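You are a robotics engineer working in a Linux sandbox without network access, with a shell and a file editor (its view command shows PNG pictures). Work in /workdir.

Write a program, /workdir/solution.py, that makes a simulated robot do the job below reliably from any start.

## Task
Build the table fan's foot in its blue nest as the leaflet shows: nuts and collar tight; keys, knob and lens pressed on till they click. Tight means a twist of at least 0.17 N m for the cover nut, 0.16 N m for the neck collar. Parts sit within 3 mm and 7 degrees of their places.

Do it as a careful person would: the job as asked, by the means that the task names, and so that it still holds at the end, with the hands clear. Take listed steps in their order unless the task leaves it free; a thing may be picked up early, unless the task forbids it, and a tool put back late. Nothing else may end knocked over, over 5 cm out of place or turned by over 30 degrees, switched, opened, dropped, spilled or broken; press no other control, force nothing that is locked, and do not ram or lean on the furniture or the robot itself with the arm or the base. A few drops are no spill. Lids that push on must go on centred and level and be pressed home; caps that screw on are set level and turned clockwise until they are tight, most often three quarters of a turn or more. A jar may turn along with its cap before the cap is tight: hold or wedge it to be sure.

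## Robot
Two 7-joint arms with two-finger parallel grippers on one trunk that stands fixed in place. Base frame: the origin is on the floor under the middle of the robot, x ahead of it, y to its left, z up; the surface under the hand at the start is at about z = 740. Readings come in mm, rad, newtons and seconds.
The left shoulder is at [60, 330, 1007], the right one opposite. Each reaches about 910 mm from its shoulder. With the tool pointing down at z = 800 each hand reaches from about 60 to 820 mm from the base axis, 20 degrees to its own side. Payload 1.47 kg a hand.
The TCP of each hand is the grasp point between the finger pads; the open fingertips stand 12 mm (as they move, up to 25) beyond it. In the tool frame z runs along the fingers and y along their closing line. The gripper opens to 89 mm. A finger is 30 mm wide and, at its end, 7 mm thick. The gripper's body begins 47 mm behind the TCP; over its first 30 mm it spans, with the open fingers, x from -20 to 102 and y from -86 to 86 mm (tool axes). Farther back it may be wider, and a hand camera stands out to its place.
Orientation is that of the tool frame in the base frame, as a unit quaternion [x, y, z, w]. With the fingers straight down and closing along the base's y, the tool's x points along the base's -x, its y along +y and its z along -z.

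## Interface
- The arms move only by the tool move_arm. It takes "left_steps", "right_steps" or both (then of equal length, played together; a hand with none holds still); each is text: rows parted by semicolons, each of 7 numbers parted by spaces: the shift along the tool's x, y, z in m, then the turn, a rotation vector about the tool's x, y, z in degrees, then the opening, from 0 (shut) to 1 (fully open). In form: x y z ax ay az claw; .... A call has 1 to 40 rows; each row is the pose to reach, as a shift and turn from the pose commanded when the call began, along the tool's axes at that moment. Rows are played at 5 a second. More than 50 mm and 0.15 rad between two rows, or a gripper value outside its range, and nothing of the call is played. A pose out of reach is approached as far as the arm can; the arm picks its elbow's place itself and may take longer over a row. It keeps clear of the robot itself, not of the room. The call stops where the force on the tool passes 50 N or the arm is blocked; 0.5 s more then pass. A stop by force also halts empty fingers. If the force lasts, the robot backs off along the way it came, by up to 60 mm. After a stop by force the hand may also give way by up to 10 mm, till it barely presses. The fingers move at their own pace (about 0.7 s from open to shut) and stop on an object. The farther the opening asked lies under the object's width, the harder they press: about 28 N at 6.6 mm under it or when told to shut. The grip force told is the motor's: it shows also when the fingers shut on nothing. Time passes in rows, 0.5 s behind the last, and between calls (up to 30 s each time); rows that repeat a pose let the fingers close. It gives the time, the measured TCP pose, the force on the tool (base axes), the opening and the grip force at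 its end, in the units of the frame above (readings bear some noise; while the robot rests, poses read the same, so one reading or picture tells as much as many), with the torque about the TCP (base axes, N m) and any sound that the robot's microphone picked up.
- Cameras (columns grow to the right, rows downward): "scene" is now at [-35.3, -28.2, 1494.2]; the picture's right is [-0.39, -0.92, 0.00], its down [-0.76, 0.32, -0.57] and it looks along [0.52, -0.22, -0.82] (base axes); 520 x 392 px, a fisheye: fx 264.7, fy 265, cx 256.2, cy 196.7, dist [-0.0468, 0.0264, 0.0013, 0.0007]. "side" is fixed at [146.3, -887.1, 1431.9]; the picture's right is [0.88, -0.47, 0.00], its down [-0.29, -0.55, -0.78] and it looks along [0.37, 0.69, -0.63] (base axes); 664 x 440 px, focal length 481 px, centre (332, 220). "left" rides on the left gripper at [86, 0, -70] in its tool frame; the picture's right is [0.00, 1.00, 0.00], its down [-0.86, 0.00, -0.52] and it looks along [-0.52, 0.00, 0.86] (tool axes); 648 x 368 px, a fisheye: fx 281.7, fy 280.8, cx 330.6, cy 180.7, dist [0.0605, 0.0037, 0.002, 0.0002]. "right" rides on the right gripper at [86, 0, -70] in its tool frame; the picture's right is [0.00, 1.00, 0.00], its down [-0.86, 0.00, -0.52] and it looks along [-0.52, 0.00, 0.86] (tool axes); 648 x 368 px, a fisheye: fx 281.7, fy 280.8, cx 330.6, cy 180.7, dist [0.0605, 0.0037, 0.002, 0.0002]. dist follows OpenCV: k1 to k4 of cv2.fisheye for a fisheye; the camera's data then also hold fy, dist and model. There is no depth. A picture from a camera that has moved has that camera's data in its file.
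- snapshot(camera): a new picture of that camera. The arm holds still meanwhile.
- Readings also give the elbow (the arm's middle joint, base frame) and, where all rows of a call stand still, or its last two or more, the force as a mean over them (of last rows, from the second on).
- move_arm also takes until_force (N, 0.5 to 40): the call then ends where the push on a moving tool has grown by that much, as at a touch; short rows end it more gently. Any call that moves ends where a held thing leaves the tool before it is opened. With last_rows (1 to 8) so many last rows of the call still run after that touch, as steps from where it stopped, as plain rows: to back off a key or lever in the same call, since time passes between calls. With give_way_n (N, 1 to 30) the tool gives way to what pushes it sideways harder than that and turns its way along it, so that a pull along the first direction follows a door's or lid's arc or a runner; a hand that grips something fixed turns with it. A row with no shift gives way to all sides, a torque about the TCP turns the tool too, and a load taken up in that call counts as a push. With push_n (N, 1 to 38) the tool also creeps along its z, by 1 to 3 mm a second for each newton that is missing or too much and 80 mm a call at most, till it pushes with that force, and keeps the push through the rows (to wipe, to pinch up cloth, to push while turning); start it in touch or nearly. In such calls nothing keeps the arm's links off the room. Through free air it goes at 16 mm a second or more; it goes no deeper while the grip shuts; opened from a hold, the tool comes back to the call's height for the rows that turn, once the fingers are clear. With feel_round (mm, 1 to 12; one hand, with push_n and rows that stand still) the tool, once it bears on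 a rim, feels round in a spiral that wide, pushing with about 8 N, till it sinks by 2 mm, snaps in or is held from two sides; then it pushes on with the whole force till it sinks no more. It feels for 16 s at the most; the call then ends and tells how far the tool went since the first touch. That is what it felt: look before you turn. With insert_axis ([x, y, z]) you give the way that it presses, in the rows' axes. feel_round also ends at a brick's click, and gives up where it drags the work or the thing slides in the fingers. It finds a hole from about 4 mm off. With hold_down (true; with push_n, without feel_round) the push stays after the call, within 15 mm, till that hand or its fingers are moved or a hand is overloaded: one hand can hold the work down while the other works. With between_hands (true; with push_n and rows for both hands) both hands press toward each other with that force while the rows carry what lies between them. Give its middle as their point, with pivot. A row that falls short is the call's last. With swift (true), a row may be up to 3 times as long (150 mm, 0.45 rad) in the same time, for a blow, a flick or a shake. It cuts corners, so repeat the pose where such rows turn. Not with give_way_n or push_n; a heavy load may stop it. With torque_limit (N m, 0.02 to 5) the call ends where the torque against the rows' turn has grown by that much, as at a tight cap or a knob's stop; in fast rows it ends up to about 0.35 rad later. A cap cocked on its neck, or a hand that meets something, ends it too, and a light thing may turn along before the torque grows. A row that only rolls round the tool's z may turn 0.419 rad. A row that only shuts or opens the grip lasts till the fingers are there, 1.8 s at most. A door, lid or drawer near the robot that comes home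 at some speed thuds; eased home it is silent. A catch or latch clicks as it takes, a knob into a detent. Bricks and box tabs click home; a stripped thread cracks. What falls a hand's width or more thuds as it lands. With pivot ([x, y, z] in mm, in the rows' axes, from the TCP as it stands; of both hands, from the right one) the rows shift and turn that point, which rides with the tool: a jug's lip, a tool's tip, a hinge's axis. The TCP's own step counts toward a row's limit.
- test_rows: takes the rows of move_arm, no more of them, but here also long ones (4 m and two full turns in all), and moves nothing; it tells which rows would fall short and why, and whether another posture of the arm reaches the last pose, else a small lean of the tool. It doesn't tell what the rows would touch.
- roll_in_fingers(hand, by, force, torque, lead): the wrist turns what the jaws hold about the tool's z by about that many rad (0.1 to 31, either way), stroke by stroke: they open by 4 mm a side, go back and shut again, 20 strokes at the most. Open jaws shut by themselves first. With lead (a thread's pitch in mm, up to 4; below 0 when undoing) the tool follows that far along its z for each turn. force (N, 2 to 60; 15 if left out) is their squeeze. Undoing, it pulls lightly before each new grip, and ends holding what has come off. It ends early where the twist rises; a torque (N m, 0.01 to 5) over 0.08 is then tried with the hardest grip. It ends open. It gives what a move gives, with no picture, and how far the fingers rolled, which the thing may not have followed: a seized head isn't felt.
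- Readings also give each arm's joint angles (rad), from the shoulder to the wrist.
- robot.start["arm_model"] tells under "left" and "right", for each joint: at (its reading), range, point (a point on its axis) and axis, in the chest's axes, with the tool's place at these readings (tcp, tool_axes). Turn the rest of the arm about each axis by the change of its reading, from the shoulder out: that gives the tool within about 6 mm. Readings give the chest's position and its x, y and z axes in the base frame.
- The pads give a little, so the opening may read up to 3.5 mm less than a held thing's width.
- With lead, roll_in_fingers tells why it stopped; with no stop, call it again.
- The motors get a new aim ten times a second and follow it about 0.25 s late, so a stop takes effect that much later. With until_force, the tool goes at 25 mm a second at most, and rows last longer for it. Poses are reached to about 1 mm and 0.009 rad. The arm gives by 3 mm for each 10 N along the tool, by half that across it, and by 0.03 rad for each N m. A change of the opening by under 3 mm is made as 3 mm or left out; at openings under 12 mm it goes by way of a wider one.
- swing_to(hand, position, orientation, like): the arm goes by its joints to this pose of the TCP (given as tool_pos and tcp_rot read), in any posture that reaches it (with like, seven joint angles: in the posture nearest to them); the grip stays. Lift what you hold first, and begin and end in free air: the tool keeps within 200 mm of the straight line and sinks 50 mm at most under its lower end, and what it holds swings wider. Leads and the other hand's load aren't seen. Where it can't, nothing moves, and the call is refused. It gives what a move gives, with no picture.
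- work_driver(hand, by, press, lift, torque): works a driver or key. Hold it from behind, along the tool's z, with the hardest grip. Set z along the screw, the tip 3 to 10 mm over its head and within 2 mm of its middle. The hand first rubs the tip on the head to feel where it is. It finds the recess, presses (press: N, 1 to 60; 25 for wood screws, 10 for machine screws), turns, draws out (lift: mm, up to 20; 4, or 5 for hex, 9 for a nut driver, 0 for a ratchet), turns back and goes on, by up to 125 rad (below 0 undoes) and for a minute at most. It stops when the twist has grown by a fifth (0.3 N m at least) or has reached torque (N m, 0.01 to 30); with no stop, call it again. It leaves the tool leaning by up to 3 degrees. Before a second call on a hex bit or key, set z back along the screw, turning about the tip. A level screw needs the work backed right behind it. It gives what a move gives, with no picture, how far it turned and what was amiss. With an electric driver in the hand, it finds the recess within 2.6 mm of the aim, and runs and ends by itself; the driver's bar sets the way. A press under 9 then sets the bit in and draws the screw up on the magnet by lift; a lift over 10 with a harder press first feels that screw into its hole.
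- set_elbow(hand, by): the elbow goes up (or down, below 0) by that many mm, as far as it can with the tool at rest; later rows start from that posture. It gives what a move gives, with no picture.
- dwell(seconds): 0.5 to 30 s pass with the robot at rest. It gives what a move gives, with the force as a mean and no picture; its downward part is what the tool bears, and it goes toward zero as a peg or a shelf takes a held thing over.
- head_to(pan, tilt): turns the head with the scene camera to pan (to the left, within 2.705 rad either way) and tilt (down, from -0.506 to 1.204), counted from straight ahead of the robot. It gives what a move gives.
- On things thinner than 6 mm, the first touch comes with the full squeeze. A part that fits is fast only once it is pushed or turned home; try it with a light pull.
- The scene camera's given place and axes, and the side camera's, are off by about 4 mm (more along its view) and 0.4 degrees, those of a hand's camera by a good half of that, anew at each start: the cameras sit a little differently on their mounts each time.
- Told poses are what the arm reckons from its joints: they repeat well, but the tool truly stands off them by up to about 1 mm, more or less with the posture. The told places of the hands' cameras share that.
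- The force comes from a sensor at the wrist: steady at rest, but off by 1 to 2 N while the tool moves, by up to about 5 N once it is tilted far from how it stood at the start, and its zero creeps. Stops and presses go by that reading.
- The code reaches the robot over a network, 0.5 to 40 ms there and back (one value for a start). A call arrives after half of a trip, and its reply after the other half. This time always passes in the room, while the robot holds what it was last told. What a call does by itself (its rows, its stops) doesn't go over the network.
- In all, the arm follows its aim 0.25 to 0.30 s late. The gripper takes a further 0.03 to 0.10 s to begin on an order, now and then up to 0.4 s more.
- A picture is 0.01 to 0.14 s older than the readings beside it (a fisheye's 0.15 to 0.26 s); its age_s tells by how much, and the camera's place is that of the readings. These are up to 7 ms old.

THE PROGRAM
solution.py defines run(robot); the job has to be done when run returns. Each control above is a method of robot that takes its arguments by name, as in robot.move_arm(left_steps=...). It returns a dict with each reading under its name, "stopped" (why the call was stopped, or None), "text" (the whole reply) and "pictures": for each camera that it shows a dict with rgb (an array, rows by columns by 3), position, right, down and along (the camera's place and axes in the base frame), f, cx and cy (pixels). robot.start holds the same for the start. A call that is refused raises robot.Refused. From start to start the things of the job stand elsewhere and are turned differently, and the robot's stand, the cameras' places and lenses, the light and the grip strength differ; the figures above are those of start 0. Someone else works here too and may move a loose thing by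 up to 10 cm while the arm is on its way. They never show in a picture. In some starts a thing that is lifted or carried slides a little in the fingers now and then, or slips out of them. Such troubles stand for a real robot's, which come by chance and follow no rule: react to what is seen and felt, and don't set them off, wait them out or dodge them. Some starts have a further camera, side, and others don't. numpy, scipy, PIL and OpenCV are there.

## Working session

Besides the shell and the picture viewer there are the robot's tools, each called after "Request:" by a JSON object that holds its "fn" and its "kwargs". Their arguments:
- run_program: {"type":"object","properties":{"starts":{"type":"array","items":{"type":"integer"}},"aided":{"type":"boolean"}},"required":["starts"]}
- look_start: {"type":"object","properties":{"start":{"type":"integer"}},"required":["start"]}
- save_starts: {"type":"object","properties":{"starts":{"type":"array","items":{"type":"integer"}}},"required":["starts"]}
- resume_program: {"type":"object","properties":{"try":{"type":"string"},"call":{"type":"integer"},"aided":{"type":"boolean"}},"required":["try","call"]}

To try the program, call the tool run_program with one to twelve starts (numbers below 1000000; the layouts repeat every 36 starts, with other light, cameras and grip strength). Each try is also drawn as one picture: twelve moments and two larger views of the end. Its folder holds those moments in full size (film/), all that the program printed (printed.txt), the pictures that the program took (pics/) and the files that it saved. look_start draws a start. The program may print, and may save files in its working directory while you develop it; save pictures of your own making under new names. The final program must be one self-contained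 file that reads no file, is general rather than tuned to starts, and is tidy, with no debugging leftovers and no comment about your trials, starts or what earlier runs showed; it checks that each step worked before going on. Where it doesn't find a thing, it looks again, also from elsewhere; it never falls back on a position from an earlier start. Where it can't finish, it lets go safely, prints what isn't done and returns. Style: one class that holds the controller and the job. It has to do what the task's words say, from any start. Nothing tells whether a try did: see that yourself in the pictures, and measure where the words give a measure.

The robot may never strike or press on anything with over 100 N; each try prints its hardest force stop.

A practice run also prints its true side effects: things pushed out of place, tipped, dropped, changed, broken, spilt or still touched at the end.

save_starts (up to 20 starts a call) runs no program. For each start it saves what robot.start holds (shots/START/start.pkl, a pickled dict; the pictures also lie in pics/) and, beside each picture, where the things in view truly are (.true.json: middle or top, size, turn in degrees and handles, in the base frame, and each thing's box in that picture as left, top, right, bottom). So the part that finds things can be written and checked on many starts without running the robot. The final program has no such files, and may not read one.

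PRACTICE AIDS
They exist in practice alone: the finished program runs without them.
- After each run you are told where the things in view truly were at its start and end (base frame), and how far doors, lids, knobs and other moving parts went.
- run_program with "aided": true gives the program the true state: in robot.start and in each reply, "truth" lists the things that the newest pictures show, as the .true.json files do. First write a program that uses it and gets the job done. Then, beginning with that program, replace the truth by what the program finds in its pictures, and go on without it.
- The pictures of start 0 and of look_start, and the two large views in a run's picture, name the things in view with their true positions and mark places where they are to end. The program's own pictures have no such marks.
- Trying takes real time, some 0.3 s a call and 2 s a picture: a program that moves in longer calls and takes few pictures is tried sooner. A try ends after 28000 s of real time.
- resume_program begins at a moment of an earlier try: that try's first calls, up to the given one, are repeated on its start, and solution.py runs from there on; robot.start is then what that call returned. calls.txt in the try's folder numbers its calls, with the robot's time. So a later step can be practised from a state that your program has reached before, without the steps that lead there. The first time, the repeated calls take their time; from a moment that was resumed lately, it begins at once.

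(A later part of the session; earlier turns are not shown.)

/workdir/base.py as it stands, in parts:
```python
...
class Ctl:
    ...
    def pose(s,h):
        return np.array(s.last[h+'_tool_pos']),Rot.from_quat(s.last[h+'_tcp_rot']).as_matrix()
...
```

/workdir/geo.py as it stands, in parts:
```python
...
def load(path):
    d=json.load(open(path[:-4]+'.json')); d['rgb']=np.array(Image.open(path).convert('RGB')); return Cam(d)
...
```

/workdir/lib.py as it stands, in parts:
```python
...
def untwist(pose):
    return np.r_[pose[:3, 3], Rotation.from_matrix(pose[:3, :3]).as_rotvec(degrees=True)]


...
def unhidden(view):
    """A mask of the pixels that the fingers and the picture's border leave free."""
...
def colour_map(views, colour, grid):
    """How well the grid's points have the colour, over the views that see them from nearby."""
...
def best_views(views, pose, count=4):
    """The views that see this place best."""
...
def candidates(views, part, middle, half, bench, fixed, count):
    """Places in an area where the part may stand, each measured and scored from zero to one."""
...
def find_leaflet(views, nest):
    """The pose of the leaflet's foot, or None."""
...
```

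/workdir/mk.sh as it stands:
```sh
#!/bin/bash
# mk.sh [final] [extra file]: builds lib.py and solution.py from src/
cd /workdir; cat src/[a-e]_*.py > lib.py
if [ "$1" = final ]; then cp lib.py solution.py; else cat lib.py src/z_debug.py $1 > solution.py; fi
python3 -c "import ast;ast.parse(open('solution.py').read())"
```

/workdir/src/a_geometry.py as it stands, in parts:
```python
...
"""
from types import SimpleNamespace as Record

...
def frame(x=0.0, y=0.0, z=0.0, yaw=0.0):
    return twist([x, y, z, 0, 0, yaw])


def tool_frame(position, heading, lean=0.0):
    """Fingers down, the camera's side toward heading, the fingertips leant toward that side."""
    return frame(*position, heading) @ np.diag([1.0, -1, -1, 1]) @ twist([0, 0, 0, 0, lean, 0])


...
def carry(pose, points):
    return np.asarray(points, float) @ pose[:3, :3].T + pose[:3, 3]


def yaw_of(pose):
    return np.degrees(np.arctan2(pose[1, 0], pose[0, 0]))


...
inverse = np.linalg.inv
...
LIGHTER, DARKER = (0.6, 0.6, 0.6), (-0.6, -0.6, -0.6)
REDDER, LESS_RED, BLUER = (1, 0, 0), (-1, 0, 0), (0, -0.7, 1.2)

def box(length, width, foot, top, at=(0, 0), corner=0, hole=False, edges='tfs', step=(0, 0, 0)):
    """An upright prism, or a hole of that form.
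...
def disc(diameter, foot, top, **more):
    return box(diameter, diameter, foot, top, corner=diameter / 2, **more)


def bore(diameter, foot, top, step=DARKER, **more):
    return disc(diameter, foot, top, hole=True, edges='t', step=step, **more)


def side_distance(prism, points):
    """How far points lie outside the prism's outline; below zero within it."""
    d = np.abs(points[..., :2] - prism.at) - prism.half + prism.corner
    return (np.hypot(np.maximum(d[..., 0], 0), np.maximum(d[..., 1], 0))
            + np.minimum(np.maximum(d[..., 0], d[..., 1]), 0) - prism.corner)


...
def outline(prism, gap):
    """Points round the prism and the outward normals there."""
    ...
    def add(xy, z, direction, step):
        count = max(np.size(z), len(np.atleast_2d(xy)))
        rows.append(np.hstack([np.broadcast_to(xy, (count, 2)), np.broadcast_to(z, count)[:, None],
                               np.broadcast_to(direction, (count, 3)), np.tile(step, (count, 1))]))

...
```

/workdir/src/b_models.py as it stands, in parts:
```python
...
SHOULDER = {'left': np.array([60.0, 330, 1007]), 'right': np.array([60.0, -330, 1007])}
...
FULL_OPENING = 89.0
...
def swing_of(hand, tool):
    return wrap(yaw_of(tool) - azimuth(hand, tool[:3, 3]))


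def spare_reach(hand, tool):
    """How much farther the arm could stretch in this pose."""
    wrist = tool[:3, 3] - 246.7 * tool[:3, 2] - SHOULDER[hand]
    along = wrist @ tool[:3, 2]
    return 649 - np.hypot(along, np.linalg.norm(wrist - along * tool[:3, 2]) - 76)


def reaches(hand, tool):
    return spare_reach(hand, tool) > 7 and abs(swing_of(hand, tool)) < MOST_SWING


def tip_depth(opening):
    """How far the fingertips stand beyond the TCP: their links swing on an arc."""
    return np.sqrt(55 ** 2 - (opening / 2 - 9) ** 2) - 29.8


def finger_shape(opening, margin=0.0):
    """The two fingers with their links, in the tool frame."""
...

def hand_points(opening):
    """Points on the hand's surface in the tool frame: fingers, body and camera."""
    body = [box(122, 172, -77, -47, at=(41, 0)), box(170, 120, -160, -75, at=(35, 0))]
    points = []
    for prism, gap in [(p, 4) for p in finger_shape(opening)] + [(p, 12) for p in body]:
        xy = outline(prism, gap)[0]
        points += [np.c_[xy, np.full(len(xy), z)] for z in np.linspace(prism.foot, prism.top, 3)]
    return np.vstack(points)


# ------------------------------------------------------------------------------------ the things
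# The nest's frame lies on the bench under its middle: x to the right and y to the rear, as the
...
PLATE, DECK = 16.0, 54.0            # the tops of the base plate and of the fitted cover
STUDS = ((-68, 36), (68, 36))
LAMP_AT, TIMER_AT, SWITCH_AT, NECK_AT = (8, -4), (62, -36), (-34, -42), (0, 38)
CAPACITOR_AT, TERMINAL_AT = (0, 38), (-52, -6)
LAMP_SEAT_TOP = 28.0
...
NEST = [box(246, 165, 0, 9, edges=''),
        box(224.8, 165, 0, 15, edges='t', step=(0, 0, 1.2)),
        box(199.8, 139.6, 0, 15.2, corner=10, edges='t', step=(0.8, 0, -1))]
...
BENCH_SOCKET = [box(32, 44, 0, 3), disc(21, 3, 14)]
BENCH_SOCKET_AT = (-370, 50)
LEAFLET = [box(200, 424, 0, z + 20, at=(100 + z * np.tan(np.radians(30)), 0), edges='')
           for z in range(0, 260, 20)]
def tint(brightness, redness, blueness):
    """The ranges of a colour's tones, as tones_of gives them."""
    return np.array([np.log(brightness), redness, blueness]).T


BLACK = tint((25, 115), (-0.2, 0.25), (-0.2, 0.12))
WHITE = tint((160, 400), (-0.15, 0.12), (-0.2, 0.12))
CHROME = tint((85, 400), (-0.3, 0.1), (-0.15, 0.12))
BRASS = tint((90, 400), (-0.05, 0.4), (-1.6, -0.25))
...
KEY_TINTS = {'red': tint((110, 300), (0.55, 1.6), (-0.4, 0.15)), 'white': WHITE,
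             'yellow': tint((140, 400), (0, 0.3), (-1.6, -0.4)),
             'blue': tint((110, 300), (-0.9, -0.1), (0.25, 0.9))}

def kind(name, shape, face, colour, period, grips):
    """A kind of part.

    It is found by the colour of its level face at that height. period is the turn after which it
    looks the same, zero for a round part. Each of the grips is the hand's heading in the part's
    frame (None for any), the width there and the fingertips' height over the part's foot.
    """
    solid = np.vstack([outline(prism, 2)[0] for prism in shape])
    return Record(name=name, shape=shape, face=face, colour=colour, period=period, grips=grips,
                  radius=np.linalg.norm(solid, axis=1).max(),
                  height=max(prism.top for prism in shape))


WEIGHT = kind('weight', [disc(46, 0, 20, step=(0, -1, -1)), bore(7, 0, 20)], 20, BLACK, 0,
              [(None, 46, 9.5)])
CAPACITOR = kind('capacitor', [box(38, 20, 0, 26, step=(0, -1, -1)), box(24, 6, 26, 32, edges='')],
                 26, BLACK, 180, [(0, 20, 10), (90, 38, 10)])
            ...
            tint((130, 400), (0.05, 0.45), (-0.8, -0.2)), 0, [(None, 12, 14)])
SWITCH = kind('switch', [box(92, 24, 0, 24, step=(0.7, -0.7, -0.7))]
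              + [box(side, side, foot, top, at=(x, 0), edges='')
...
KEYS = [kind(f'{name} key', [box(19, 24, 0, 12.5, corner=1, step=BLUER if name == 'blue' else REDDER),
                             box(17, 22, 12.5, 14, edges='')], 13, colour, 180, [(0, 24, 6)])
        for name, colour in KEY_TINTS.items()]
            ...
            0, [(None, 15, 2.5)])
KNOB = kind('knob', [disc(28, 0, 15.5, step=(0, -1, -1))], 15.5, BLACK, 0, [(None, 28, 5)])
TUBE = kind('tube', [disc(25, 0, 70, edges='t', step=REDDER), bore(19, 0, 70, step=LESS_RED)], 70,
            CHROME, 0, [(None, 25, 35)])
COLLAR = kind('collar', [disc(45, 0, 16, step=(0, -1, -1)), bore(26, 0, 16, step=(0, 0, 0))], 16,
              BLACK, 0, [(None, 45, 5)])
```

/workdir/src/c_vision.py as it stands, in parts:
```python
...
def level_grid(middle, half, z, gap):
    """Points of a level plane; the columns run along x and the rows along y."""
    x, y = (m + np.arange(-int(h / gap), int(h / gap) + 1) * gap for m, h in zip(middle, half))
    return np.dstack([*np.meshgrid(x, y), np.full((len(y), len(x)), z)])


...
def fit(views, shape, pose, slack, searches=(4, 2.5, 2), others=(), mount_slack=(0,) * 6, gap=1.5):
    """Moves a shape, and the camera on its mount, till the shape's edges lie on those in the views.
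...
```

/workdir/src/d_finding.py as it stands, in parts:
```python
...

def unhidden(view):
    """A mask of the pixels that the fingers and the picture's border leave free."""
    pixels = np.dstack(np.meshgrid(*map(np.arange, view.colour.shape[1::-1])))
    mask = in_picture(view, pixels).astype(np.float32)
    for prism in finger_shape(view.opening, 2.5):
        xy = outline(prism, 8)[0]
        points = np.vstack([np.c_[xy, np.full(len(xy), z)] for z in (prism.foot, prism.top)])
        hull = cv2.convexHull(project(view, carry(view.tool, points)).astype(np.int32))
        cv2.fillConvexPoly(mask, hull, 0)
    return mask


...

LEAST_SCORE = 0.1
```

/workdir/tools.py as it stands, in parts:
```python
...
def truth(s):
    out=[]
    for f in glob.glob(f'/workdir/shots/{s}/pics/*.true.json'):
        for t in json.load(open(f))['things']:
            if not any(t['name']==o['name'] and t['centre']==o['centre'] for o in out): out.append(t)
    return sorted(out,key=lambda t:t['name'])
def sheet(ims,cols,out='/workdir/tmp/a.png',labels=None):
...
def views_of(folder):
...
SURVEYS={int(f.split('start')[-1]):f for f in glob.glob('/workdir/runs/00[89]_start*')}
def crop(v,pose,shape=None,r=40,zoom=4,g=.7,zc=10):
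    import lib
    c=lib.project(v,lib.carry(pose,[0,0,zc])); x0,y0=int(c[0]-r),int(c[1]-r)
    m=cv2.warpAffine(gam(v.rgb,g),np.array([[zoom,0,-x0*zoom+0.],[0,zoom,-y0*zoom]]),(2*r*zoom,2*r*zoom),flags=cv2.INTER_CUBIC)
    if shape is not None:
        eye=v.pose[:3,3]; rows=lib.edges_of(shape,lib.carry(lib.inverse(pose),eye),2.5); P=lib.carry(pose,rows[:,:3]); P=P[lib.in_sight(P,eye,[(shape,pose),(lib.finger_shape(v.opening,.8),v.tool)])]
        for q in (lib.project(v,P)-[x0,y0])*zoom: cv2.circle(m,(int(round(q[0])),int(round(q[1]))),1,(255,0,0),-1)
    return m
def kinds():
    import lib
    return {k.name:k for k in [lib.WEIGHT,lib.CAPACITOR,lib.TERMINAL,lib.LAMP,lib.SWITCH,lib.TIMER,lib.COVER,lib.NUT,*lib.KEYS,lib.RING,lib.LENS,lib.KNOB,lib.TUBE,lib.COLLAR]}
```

View /workdir/tmp/a.png

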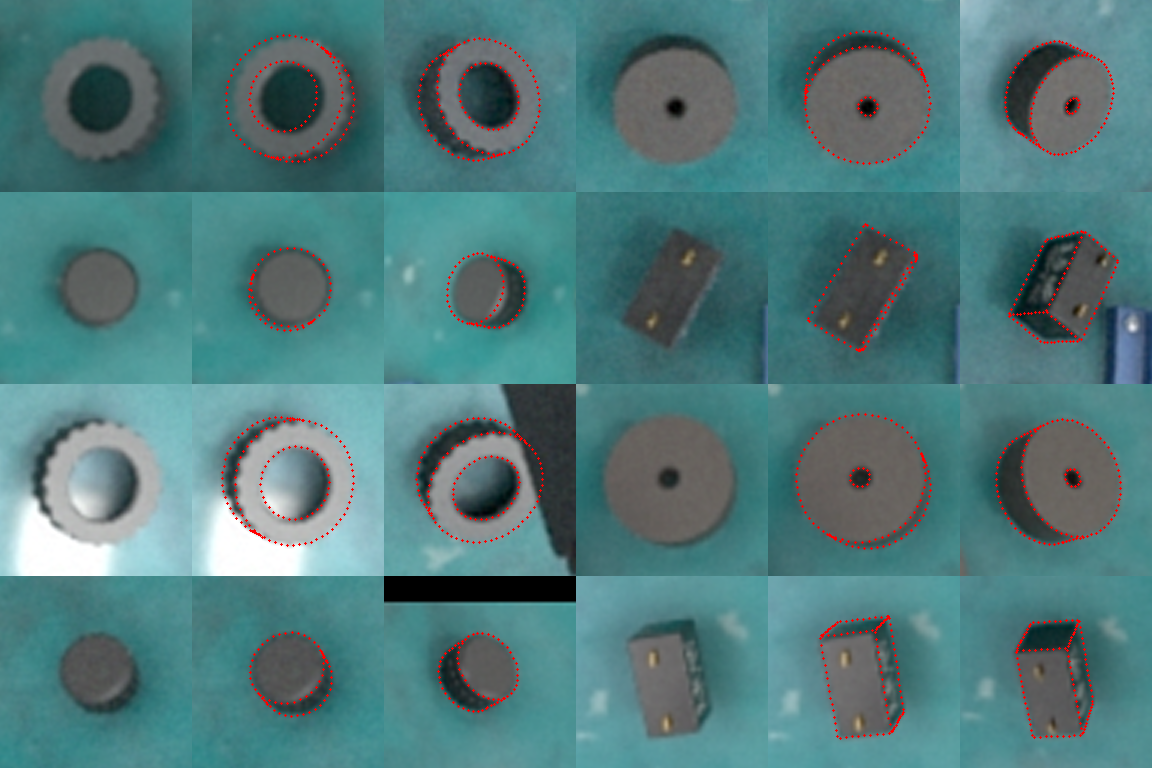

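```bash
cd /workdir && python3 - <<'EOF'
p='src/a_geometry.py'; s=open(p).read()
s=s.replace("REDDER, LESS_RED, BLUER = (1, 0, 0), (-1, 0, 0), (0, -0.7, 1.2)","REDDER, LESS_RED, BLUER, GREYER = (1, 0, 0), (-1, 0, 0), (0, -0.7, 1.2), (1.3, -0.3, -0.3)")
open(p,'w').write(s)
p='src/b_models.py'; s=open(p).read()
s=s.replace("disc(46, 0, 20, step=(0, -1, -1))","disc(46, 0, 20, edges='t', step=GREYER)")
s=s.replace("box(38, 20, 0, 26, step=(0, -1, -1))","box(38, 20, 0, 26, edges='t', step=GREYER)")
s=s.replace("[disc(28, 0, 15.5, step=(0, -1, -1))]","[disc(28, 0, 14, edges=''), disc(26.5, 14, 15.5, edges='t', step=GREYER)]")
s=s.replace("[disc(45, 0, 16, step=(0, -1, -1)), bore(26, 0, 16, step=(0, 0, 0))]","[disc(44, 0, 16, edges='t', step=GREYER), bore(26, 0, 16, step=LESS_RED)]")
s=s.replace("box(92, 24, 0, 24, step=(0.7, -0.7, -0.7))","box(92, 24, 0, 24, edges='t', step=GREYER)")
s=s.replace("BLACK = tint((25, 115)","BLACK = tint((25, 170)")
s=s.replace("edges='')], 13, colour","edges='')], 12.5, colour")
open(p,'w').write(s)
EOF
./mk.sh; (python3 t5.py 1 2 3 & python3 t5.py 4 5 6; wait)
cat > t7.py <<'EOF'
from tools import *; from lib import *
import copy
K=kinds()
# best size and height for each edge-bearing prism, over several starts
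data=[]
for s in (2,3,5,7,9,11):
    V,D=views_of(SURVEYS[s]); S=[v for v in V if 'survey' in v.where]
    for v in S: v.mask=unhidden(v)
    try: P=dict(pickle.load(open(f'tmp/found{s}.pkl','rb'))['parts'])
    except: continue
    data.append((S,P))
for n in ('weight','knob','collar','capacitor','switch','red key','white key','lens','lamp','nut','terminal block'):
    k=K[n]
    for i,pr in enumerate(k.shape):
        if not pr.edges: continue
        res={}
        for d in (-2,-1,0,1,2):
          for h in (-2,-1,0,1,2):
            sh=copy.deepcopy(k.shape); q=sh[i]; q.half=q.half+d/2; q.top+=h
            if q.corner>1.5:q.corner+=d/2
            sh=[q] if not q.hole else [q]
            m=[]
            for S,P in data:
                if n not in P: continue
                B=best_views(S,P[n],6); B=[b for b in B if b.hand==B[0].hand]
                m.append(fit(B,sh,P[n],(2,2,0,0,0,3*bool(k.period)),(3,)).match)
            res[d,h]=np.mean(m)
        b=sorted(res,key=res.get)[::-1][:3]; print(n,i,round(res[0,0],2),[(x,round(float(res[x]),2)) for x in b],flush=True)
EOF
timeout 500 python3 t7.py
```

```text
1 19 t 15.9 leaf [270.  84.   2.] | blue  0.40/0.03/0.00, capac 0.60/0.27/0.20, colla 0.44/0.22/0.12, cover 0.54/0.30/0.06, knob 0.40/0.20/0.10, lamp 0.29/0.13/0.00, lens 0.53/0.00/0.00, nut 0.38/0.19/0.03, nut 0.65/0.19/0.01, red k 0.32/0.00/0.00, switc 0.84/0.27/0.27, termi 0.60/0.12/0.00, timer 0.41/0.06/0.12, trim  0.62/0.10/0.13, tube 0.63/0.12/0.00, weigh 0.67/0.12/0.22, weigh 0.88/0.12/0.22, white 0.42/0.08/0.00, yello 0.21/0.03/0.19
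4 19 t 16.3 leaf [276. -42.  -2.] | blue  0.48/0.04/0.00, capac 0.60/0.11/0.33, colla 0.64/0.20/0.20, cover 0.61/0.38/0.10, knob 0.70/0.33/0.11, lamp 0.55/0.13/0.00, lens 0.44/0.04/0.00, nut 0.60/0.18/0.05, nut 0.68/0.18/0.09, red k 0.30/0.00/0.00, switc 0.89/0.33/0.06, termi 0.57/0.13/0.00, timer 0.62/0.08/0.02, trim  0.63/0.07/0.08, tube 0.83/0.15/0.00, weigh 0.89/0.20/0.20, weigh 0.90/0.20/0.19, white 0.47/0.12/0.00, yello 0.31/0.09/0.18
2 19 t 14.6 leaf [240. -75.   2.] | blue  0.48/0.04/0.00, capac 0.43/0.12/0.19, colla 0.77/0.20/0.20, cover 0.69/0.27/0.14, knob 0.62/0.27/0.12, lamp 0.30/0.14/0.00, lens 0.49/0.00/0.00, nut 0.61/0.23/0.00, nut 0.70/0.23/0.04, red k 0.17/0.00/0.00, switc 0.67/0.27/0.00, termi 0.58/0.17/0.00, timer 0.58/0.01/0.17, trim  0.39/0.15/0.00, tube 0.55/0.19/0.00, weigh 0.82/0.20/0.20, weigh 0.86/0.20/0.19, white 0.45/0.12/0.00, yello 0.35/0.04/0.23
5 19 t 14.6 leaf [255.  66.  -1.] | blue  0.41/0.04/0.00, capac 0.53/0.23/0.23, colla 0.83/0.23/0.26, cover 0.77/0.38/0.06, knob 0.69/0.23/0.00, lamp 0.45/0.12/0.00, lens 0.42/0.00/0.00, nut 0.63/0.19/0.05, nut 0.66/0.19/0.05, red k 0.39/0.00/0.00, switc 0.76/0.24/0.04, termi 0.62/0.21/0.00, timer 0.64/0.06/0.21, trim  0.73/0.13/0.08, tube 0.74/0.09/0.00, weigh 0.82/0.26/0.17, weigh 0.83/0.26/0.23, white 0.51/0.11/0.00, yello 0.45/0.05/0.19
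3 19 t 14.9 leaf [273.  63.  -4.] | blue  0.35/0.04/0.00, capac 0.59/0.20/0.17, colla 0.79/0.16/0.26, cover 0.61/0.35/0.07, knob 0.61/0.17/0.11, lamp 0.55/0.12/0.11, lens 0.57/0.00/0.00, nut 0.53/0.17/0.06, nut 0.55/0.17/0.04, red k 0.30/0.00/0.00, switc 0.66/0.28/0.00, termi 0.43/0.06/0.00, timer 0.51/0.06/0.08, trim  0.80/0.06/0.14, tube 0.65/0.15/0.00, weigh 0.74/0.26/0.16, weigh 0.76/0.26/0.16, white 0.39/0.08/0.00, yello 0.43/0.06/0.17 ERR 0.9 5
6 19 t 14.6 leaf [270.   3.   1.] | blue  0.39/0.03/0.00, capac 0.52/0.10/0.17, colla 0.76/0.19/0.31, cover 0.70/0.34/0.05, knob 0.37/0.17/0.10, lamp 0.51/0.18/0.00, lens 0.57/0.00/0.00, nut 0.59/0.16/0.04, nut 0.60/0.16/0.07, red k 0.22/0.00/0.00, switc 0.64/0.26/0.06, termi 0.53/0.14/0.00 ERR 0.8 -3, timer 0.62/0.00/0.08, trim  0.44/0.07/0.12, tube 0.56/0.09/0.00, weigh 0.78/0.31/0.17, weigh 0.79/0.31/0.19, white 0.40/0.06/0.00, yello 0.37/0.07/0.16 ERR 0.4 3
weight 0 0.84 [((0, 0), 0.84), ((0, -1), 0.82), ((0, 1), 0.79)]
weight 1 0.86 [((0, -1), 0.88), ((0, 0), 0.86), ((0, -2), 0.81)]
knob 1 0.78 [((0, 0), 0.78), ((0, 1), 0.78), ((0, -1), 0.78)]
collar 0 0.89 [((0, 0), 0.89), ((0, 1), 0.88), ((0, -1), 0.83)]
collar 1 0.86 [((0, 0), 0.86), ((0, -1), 0.85), ((-1, 0), 0.83)]
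capacitor 0 0.64 [((0, 0), 0.64), ((0, -1), 0.63), ((0, 1), 0.61)]
switch 0 0.71 [((0, -1), 0.74), ((0, 0), 0.71), ((0, -2), 0.68)]
red key 0 0.61 [((0, 0), 0.61), ((0, 1), 0.61), ((0, -1), 0.61)]
white key 0 0.56 [((0, 1), 0.57), ((0, 0), 0.56), ((0, 2), 0.54)]
lens 0 0.61 [((0, 0), 0.61), ((0, -1), 0.61), ((-1, 0), 0.6)]
lamp 0 0.57 [((1, -1), 0.59), ((1, -2), 0.59), ((0, -2), 0.59)]
lamp 1 0.6 [((0, -2), 0.65), ((0, -1), 0.64), ((1, -2), 0.61)]
nut 0 0.65 [((0, -1), 0.66), ((0, 0), 0.65), ((0, -2), 0.65)]
nut 1 0.82 [((-1, 0), 0.91), ((-1, -1), 0.9), ((-1, 1), 0.88)]
terminal block 0 0.71 [((0, -1), 0.72), ((-1, 0), 0.72), ((-1, -1), 0.72)]
```

```bash
cd /workdir && cat > t6.py <<'EOF'
from tools import *; from lib import *
K=kinds(); ims=[]
for s,names in ((2,('red key','yellow key','white key','blue key','lamp','lens')),(6,('red key','yellow key'))):
    V,D=views_of(SURVEYS[s]); S=[v for v in V if 'survey' in v.where]
    for v in V: v.mask=unhidden(v)
    P=dict(pickle.load(open(f'tmp/found{s}.pkl','rb'))['parts'])
    for n in names:
        B=best_views(V,P[n]); B=sorted(B,key=lambda v:np.linalg.norm(v.pose[:3,3]-P[n][:3,3]))
        ims+=[crop(B[0],P[n],None,24,4,1),crop(B[0],P[n],K[n].shape,24,4,1),crop(B[-1],P[n],K[n].shape,24,4,1)]
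sheet(ims,6)
EOF
python3 t6.py
```

```text
(no output)
```

View /workdir/tmp/a.png

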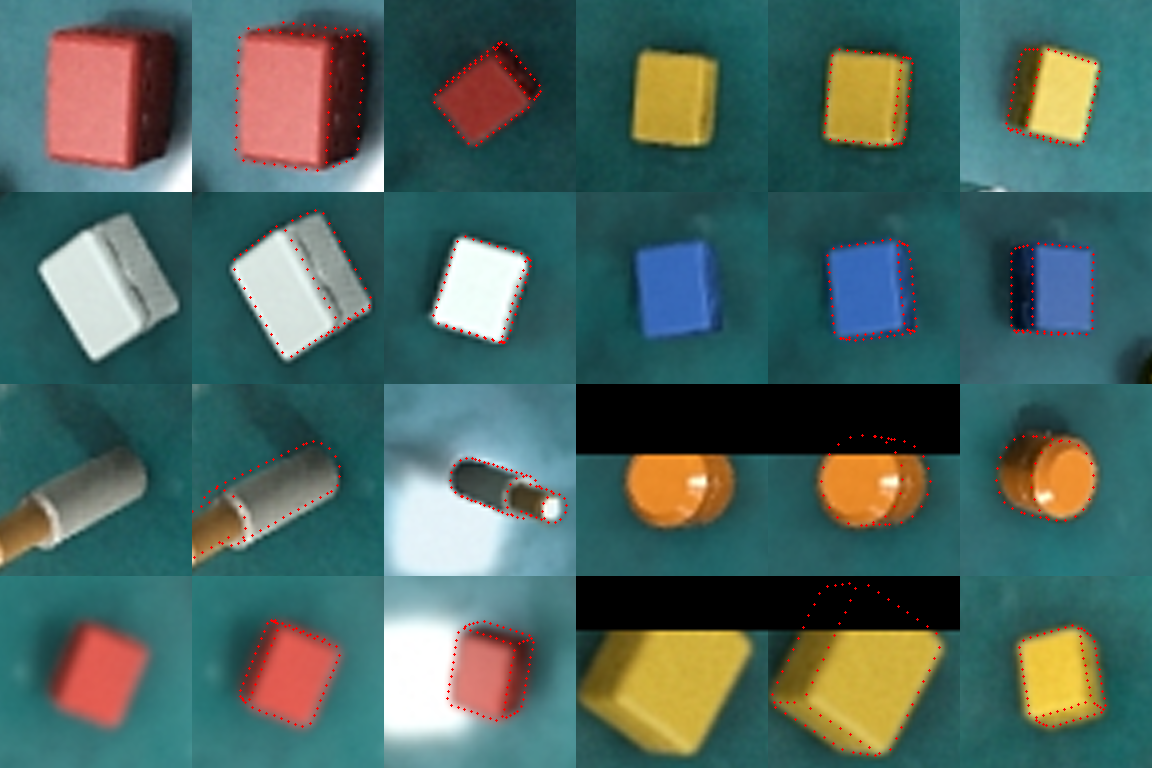

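```bash
cd /workdir && ls -l --time-style=full-iso runs/009_start*/printed.txt runs/009_start1/solution.py | awk '{print $7,$9}'; sed -n 1,12p runs/009_start1/calls.txt | cut -c1-200; python3 -c "
import json,glob
j=json.load(open(glob.glob('shots/0/pics/*scene.true.json')[0])); print(j.keys()); print({k:v for k,v in j.items() if k!='things'}); print(j['things'][0], len(j['things']))"
```

```text
04:22:27.989254812 runs/009_start1/printed.txt
04:20:40.864546170 runs/009_start1/solution.py
04:22:31.363025065 runs/009_start10/printed.txt
04:22:55.393238762 runs/009_start11/printed.txt
04:22:01.866397377 runs/009_start12/printed.txt
04:22:31.246747882 runs/009_start2/printed.txt
04:22:02.378845424 runs/009_start3/printed.txt
04:22:52.309108326 runs/009_start4/printed.txt
04:22:32.337013491 runs/009_start5/printed.txt
04:21:59.376180846 runs/009_start6/printed.txt
04:22:57.585021790 runs/009_start7/printed.txt
04:22:57.430492960 runs/009_start8/printed.txt
04:22:02.853159723 runs/009_start9/printed.txt
1 3.8 s swing_to
2 7.3 s swing_to
3 8.4 s head_to
4 9.4 s dwell
5 9.4 s snapshot
6 14.9 s move_arm
7 14.9 s snapshot
8 18.6 s move_arm
9 18.7 s snapshot
10 20.4 s move_arm
11 20.4 s snapshot
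12 24.2 s move_arm
dict_keys(['time_s', 'things'])
{'time_s': 0.0}
{'name': 'iron weight', 'centre': [523.0, 175.0, 750.0], 'size': [46.0, 46.0, 20.0], 'yaw': -124.0, 'tilt': 0, 'foot_top_z': [740.0, 760.0], 'box': [133, 206, 147, 221]} 16
```

```bash
cd /workdir && python3 - <<'EOF'
p='src/b_models.py'; s=open(p).read()
old=s[s.index('def hand_points'):s.index('# ------------------------------------------------------------------------------------ the things')]
new='''@lru_cache(maxsize=None)
def hand_points(opening):
    """Points on the hand's underside in the tool frame: fingers, body and camera."""
    body = [box(122, 172, -77, -47, at=(41, 0)), box(170, 120, -160, -75, at=(35, 0))]
    points = []
    for prism, gap in [(p, 3) for p in finger_shape(opening)] + [(p, 15) for p in body]:
        x, y = (np.linspace(m - h, m + h, int(2 * h / gap) + 2) for m, h in zip(prism.at, prism.half))
        points += [[a, b, prism.top] for a in x for b in y]
        points += [[a, b, z] for a in x[[0, -1]] for b in y
                   for z in np.linspace(prism.foot, prism.top, 4)[:-1]]
    return np.array(points)


'''
s=s.replace(old,new)
old=s[s.index('def kind('):]
new='''def grip(width, tips, heading=0, at=(0, 0), aside=0, fits=True):
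    """A way to hold a part: the width there, the fingertips' height over its foot, the hand's
    heading and place in its frame, and how far the fingers stand aside. Some grips only serve to
    fetch the part, not to fit it."""
    return Record(width=width, tips=tips, heading=heading, at=at, aside=aside, fits=fits)


def kind(name, shape, face, colour, period, grips):
    """A kind of part. It is found by the colour of its level face at that height; period is the
    turn after which it looks the same, zero for a round part."""
    return Record(name=name, shape=shape, face=face, colour=colour, period=period, grips=grips,
                  radius=np.linalg.norm(outline(shape[0], 2)[0], axis=1).max(),
                  height=max(prism.top for prism in shape))


WEIGHT = kind('weight', [disc(46, 0, 20, edges='t', step=GREYER), bore(7, 0, 20)],
              20, BLACK, 0, [grip(46, 10)])
CAPACITOR = kind('capacitor', [box(38, 20, 0, 26, edges='t', step=GREYER)]
                 + [box(3, 5, 26, 32, at=(x, 0), edges='') for x in (-12, 12)],
                 26, BLACK, 180, [grip(20, 11), grip(38, 11, 90)])
TERMINAL = kind('terminal block', [box(36, 14, 0, 18)],
                18, tint((70, 220), (-0.8, -0.05), (-0.7, -0.17)), 180,
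                [grip(14, 10), grip(36, 10, 90)])
LAMP = kind('lamp', [disc(12, 0, 31, step=REDDER), disc(8, 31, 45, edges='ts', step=REDDER)],
            45, tint((130, 400), (0.05, 0.45), (-0.8, -0.2)), 0, [grip(12, 15)])
SWITCH = kind('switch', [box(92, 24, 0, 23.5, edges='t', step=GREYER)]
              + [box(side, side, foot, top, at=(x, 0), edges='')
                 for x in STEMS for side, foot, top in ((8, 23.5, 39), (4, 39, 47.5))],
              23.5, tint((45, 170), (0.08, 0.7), (-0.6, -0.07)), 180,
              [grip(24, 11), grip(74, 26, 90, fits=False)])
TIMER = kind('timer', [box(40, 40, 0, 26, step=REDDER), disc(6, 44.5, 52, edges='s'),
                       disc(9, 26, 44.5, edges='s', step=(0, -0.5, -1))],
             26, tint((130, 300), (-0.1, 0.2), (-0.4, -0.12)), 90, [grip(40, 11)])
COVER = kind('cover', [box(200, 140, 0, 38, corner=10, edges='t', step=REDDER),
                       disc(34, 38, 60, at=NECK_AT, edges='t'), bore(26, 38, 60, at=NECK_AT),
                       disc(32, 38, 43, at=TIMER_AT, edges=''), bore(12, 0, 43, at=TIMER_AT),
                       bore(9.8, 0, 38, at=LAMP_AT), *[bore(6.5, 0, 38, at=at) for at in STUDS],
                       box(77.5, 11.8, 0, 38, at=SWITCH_AT, hole=True, edges='t', step=DARKER)],
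             38, WHITE, 360, [grip(34, 41, heading, NECK_AT, fits=heading % 180 == 0)
                              for heading in range(0, 360, 30)])
NUT = kind('nut', [disc(23, 0, 12, edges='t', step=REDDER), bore(5.5, 0, 12, step=LESS_RED)],
           12, BRASS, 0, [grip(23, 3)])
KEYS = [kind(f'{name} key', [box(18.7, 23.7, 0, 13.5, corner=1, edges='t',
                                 step=BLUER if name == 'blue' else REDDER)], 13.5, colour, 180,
             [grip(24, 5), grip(24, 5, aside=4.5), grip(24, 5, aside=-4.5), grip(19, 3, 90, fits=False)])
        for name, colour in KEY_TINTS.items()]
RING = kind('trim ring', [disc(43, 0, 8, edges='t', step=REDDER), bore(33, 0, 8, step=LESS_RED)],
            8, CHROME, 0, [grip(43, 2)])
LENS = kind('lens', [disc(15, 0, 11, step=REDDER)],
            11, tint((120, 400), (0.33, 0.9), (-1.8, -0.45)), 0, [grip(15, 3)])
KNOB = kind('knob', [disc(28, 0, 14, edges=''), disc(26.5, 14, 15.5, edges='t', step=GREYER)],
            15.5, BLACK, 0, [grip(28, 5)])
TUBE = kind('tube', [disc(25, 0, 70, edges='t', step=REDDER), bore(19, 0, 70, step=LESS_RED)],
            70, CHROME, 0, [grip(25, 40)])
COLLAR = kind('collar', [disc(44, 0, 16, edges='t', step=GREYER), bore(26, 0, 16, step=LESS_RED)],
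              16, BLACK, 0, [grip(45, 4)])


def step(part, at, z, entry, on=None, clicks=False, torque=0.0):
    """Where a part goes in the nest. Its foot may first touch at the entry height; on is the part
    that carries it."""
    return Record(kind=part, seat=frame(*at, z), entry=entry, on=on, clicks=clicks, torque=torque)


STEPS = [*[step(WEIGHT, at, PLATE, 63.5) for at in STUDS],
         step(CAPACITOR, CAPACITOR_AT, PLATE, 24), step(TERMINAL, TERMINAL_AT, PLATE, 24),
         step(LAMP, LAMP_AT, PLATE, LAMP_SEAT_TOP),
         step(SWITCH, SWITCH_AT, PLATE, 24), step(TIMER, TIMER_AT, PLATE, 24),
         step(COVER, (0, 0), PLATE, 45),
         *[step(NUT, at, DECK, 63.5, torque=0.17) for at in STUDS],
         *[step(key, np.add(SWITCH_AT, (x, 0)), 55, 63.5, SWITCH, clicks=True)
           for key, x in zip(KEYS, STEMS)],
         step(RING, TIMER_AT, DECK, 60, COVER), step(LENS, LAMP_AT, DECK, 62, COVER, clicks=True),
         step(KNOB, TIMER_AT, 60, 68, TIMER, clicks=True),
         step(TUBE, NECK_AT, DECK, 76, COVER), step(COLLAR, NECK_AT, 63, 124, COVER, torque=0.16)]
'''
s=s.replace(old,new); open(p,'w').write(s)
p='src/a_geometry.py'; s=open(p).read()
s=s.replace("from types import","from functools import lru_cache\nfrom types import")
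s+='''

def clearance(points, things, enough=10.0):
    """The least distance from the points to the things, up to enough; below zero within one."""
    least = enough
    for shape, pose in things:
        low = points[points[:, 2] < pose[2, 3] + max(prism.top for prism in shape) + enough]
        local = carry(inverse(pose), low)
        for prism in shape:
            if len(local) and not prism.hole:
                aside, above = side_distance(prism, local), local[:, 2] - prism.top
                least = min(least, (np.hypot(np.maximum(aside, 0), np.maximum(above, 0))
                                    + np.minimum(np.maximum(aside, above), 0)).min())
    return least
'''
open(p,'w').write(s)
p='src/d_finding.py'; s=open(p).read()
s=s.replace("\n\nLEAST_SCORE = 0.1\n","").replace("def unhidden","LEAST_SCORE = 0.2\n\n\ndef unhidden")
s+='''

# -------------------------------------------------------------------------------------- planning

LEANS = (0, 14, 26, 38, 50)
LIFT = 105                          # of the hand over a grip, which the arm must also reach


def hold_of(part, way, lean=0):
    """The tool's pose in the part's frame. Leaning fingers hold it near their lower corners."""
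    tool = tool_frame((0, 0, 0), way.heading, lean)
    along, height = way.aside, way.tips
    if lean:
        inset = min(2 + 0.2 * part.face, 9)
        along, height = inset - 15, (way.tips if way.tips > 12 else 2) + inset * np.sin(np.radians(lean))
    tool[:3, 3] = [*way.at, height] - carry(tool, [along, 0, tip_depth(way.width)])
    return tool


def best_stance(hand, pose, turns, hold, openings, things, least):
    """Of the part's pose turned by each of the turns, the one that suits this hold best, with the
    hand's opening; None where the arm reaches none that leaves the hand the least clearance."""
    best = None
    for turn in turns:
        turned = pose @ frame(yaw=turn)
        tool = turned @ hold
        if reaches(hand, tool) and reaches(hand, frame(z=LIFT) @ tool):
            for rank, opening in enumerate(openings):
                room = clearance(carry(tool, hand_points(opening)), things, 8.0)
                merit = room - 2 * rank - (swing_of(hand, tool) / 100) ** 2
                if room > least and (best is None or merit > best.merit):
                    best = Record(pose=turned, tool=tool, opening=opening, merit=merit)
                if room > 6:
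                    break
    return best


def turns_of(part):
    return range(0, 360, part.period or 10)


def stance_on_bench(hand, part, pose, way, lean, things, turns=None):
    openings = [min(way.width + spare, FULL_OPENING) for spare in (16, 11, 7)]
    return best_stance(hand, pose, turns or turns_of(part), hold_of(part, way, lean), openings,
                       things, 2.0)


def stances_in_nest(part, seat, things):
    """The hands and grips that can fit the part, each with its best stance."""
    stances = [(hand, way, best_stance(hand, seat, turns_of(part), hold_of(part, way),
                                       [way.width + 5], things, 0.8))
               for hand in HANDS for way in part.grips if way.fits]
    return [entry for entry in stances if entry[2]]


def direct_plans(part, pose, places, things):
    """The ways to take the part from this pose straight to its place."""
    picks = [stance_on_bench(hand, part, pose, way, 0, things) for hand, way, _ in places]
    return [Record(hand=hand, way=way, lean=0, pick=pick, place=place, fits=True,
                   merit=pick.merit + min(place.merit, 3) - 0.1 * part.grips.index(way))
            for (hand, way, place), pick in zip(places, picks) if pick]


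def free_spot(hand, part, pose, way, lean, places, things, nest):
    """A stance that sets the held part down on the bench, near the pose, where it can be fitted from."""
    spots = level_grid(nest[:2, 3] + [20, 0], (180, 480), pose[2, 3], 20).reshape(-1, 3)
    reach = np.min([np.linalg.norm(spots[:, :2] - SHOULDER[h][:2], axis=1) for h, _, _ in places], 0)
    spots = spots[reach < 680 + np.hypot(*way.at)]
    rim = outline(part.shape[0], 4)[0]
    rim = np.c_[np.vstack([rim, rim / 2]), np.ones(2 * len(rim))]
    inner, margin = part.shape[0].half.min(), 10.0 if part is COVER else 22.0
    for spot in spots[np.linalg.norm(spots - pose[:3, 3], axis=1).argsort()]:
        if clearance(spot[None] + [0, 0, 1], things, 200.0) < inner + margin:
            continue
        for turn in sorted(range(-180, 180, 15), key=abs):
            turned = frame(*spot, yaw_of(pose) + turn)
            stance = stance_on_bench(hand, part, turned, way, lean, things, [0])
            if (stance and spare_reach(hand, stance.tool) > 15
                    and clearance(carry(turned, rim), things, margin) >= margin
                    and np.min(carry(inverse(nest), carry(turned, rim))[:, 1]) > -195
                    and direct_plans(part, turned, places, things)):
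                return stance
    return None


def fetch_plan(part, pose, places, things, nest):
    """A way to bring the part to where it can be fitted from, or None."""
    picks = [(hand, way, lean, stance_on_bench(hand, part, pose, way, lean, things))
             for hand in HANDS for way in part.grips if not way.aside for lean in LEANS]
    picks = [Record(hand=hand, way=way, lean=lean, pick=pick, fits=False,
                    merit=pick.merit - lean / 8 - 2 * (not way.fits))
             for hand, way, lean, pick in picks if pick]
    for plan in sorted(picks, key=lambda plan: -plan.merit):
        plan.place = free_spot(plan.hand, part, plan.pick.pose, plan.way, plan.lean, places, things, nest)
        if plan.place:
            return plan
    return None
'''
open(p,'w').write(s)
EOF
./mk.sh; (python3 t5.py 1 2 3 7 8 9 35 & python3 t5.py 4 5 6 10 11 12 14; wait) 2>&1 | python3 -c "
import sys,re
lo={};hi={}
for l in sys.stdin:
    if '|' not in l: print(l); continue
    a,b=l.split('|'); print(a, [x.strip() for x in b.split(',') if 'ERR' in x])
    for x in b.split(','):
        m=re.match(r'\s*(.{3,5}?)\s+([\d.]+)/([-\d.]+)/([-\d.]+)',x); n=m.group(1); lo.setdefault(n,[]).append(float(m.group(2))); hi.setdefault(n,[]).append(float(m.group(3)))
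for n in lo: print(n,sorted(lo[n])[:3],np.median(lo[n]) if 0 else '',sorted(hi[n])[-3:])
"
```

```text
4 19 t 14.0 leaf [276. -42.  -2.]  []
1 19 t 14.0 leaf [270.  84.   2.]  []
5 19 t 13.5 leaf [255.  66.  -1.]  []
2 19 t 13.5 leaf [240. -75.   2.]  []
3 19 t 13.1 leaf [273.  63.  -4.]  []
6 19 t 14.0 leaf [270.   3.   1.]  ['termi 0.53/0.14/0.00 ERR 0.8 -3']
7 19 t 13.2 leaf [267. -30.  -4.]  []
10 19 t 13.0 leaf [276.  57.  -2.]  []
8 19 t 13.3 leaf [270.  12.  -4.]  []
11 19 t 13.3 leaf [264.  30.  -2.]  []
9 19 t 13.2 leaf [249.  48.  -2.]  []
12 19 t 13.5 leaf [276.  36.   4.]  ['switc 0.35/0.32/0.00 ERR 601.7 82']
35 19 t 13.4 leaf [273.  93.  -5.]  []
14 19 t 13.4 leaf [ 255. -111.   -3.]  []
blue [0.6, 0.67, 0.67]  [0.11, 0.11, 0.15]
capac [0.46, 0.52, 0.53]  [0.27, 0.3, 0.33]
colla [0.44, 0.63, 0.64]  [0.23, 0.24, 0.24]
cover [0.6, 0.65, 0.65]  [0.47, 0.49, 0.5]
knob [0.37, 0.4, 0.46]  [0.27, 0.3, 0.33]
lamp [0.31, 0.32, 0.36]  [0.18, 0.19, 0.22]
lens [0.28, 0.42, 0.44]  [0.04, 0.04, 0.1]
nut [0.25, 0.45, 0.7]  [0.31, 0.31, 0.31]
red k [0.52, 0.56, 0.59]  [0.03, 0.05, 0.07]
switc [0.35, 0.65, 0.67]  [0.32, 0.32, 0.33]
termi [0.43, 0.44, 0.5]  [0.17, 0.18, 0.21]
timer [0.41, 0.51, 0.55]  [0.14, 0.14, 0.23]
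trim [0.39, 0.44, 0.44]  [0.13, 0.14, 0.15]
tube [0.55, 0.56, 0.63]  [0.17, 0.18, 0.19]
weigh [0.57, 0.67, 0.67]  [0.27, 0.31, 0.31]
white [0.51, 0.6, 0.65]  [0.34, 0.34, 0.36]
yello [0.53, 0.58, 0.61]  [0.26, 0.27, 0.31]
```

```bash
cd /workdir && cat > t8.py <<'EOF'
from tools import *; from lib import *
np.set_printoptions(suppress=True,linewidth=220,precision=2)
ims=[]
for s,k in ((12,SWITCH),(1,NUT)):
    V,D=views_of(SURVEYS[s]); S=[v for v in V if 'survey' in v.where]; nest=D['nest']['left']
    L=find_leaflet(S,nest); fixed=[(NEST,nest),(LEAFLET,L),(BENCH_SOCKET,nest@frame(*BENCH_SOCKET_AT,0,90))]
    for c in candidates(S,k,nest[:2,3]+[55,0],(270,560),nest[2,3],fixed,5): print(s,untwist(c.pose).round(),round(c.match,2),round(c.score,2))
    g=level_grid(nest[:2,3]+[55,0],(330,640),740+k.face,2); m=colour_map(S,k.colour,g)*255
    g=level_grid(nest[:2,3]+[55,0],(330,640),740,2); t=colour_map(S,tint((40,200),(-1.4,-.45),(-.15,.15)),g)*120
    ims.append(np.dstack([m,t,t]).transpose(1,0,2)[::-1,::-1])
    t=[x for x in truth(s) if k.name in x['name']]; 
    for x in t:
        P=frame(*x['centre'][:2],740,x['yaw']); print(x['centre']); 
        if s==12 or x['centre'][0]>800: ims.append(np.hstack([crop(b,P,k.shape,40,2) for b in best_views(S,P)]))
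sheet(ims,2)
EOF
python3 t8.py
```

```text
12 [762. 646. 740.   0.   0.   1.] 0.57 0.35
12 [547. 647. 740.   0.   0.  -0.] 0.52 0.32
12 [751.  43. 740.   0.   0. 106.] 0.32 0.31
12 [601. 646. 740.   0.   0.  -1.] 0.48 0.29
12 [716. 646. 740.   0.   0.  -0.] 0.5 0.29
[755.0, 44.0, 764.0]
1 [812. 395. 740.   0.   0.   0.] 0.96 0.87
1 [733.  31. 740.   0.   0.   0.] 0.57 0.45
1 [476.  22. 740.   0.   0.   0.] 0.37 0.29
1 [775. 111. 740.   0.   0.   0.] 0.21 0.08
1 [803. 108. 740.   0.   0.   0.] 0.16 0.03
[810.0, 394.0, 746.0]
[731.0, 30.0, 746.0]
```

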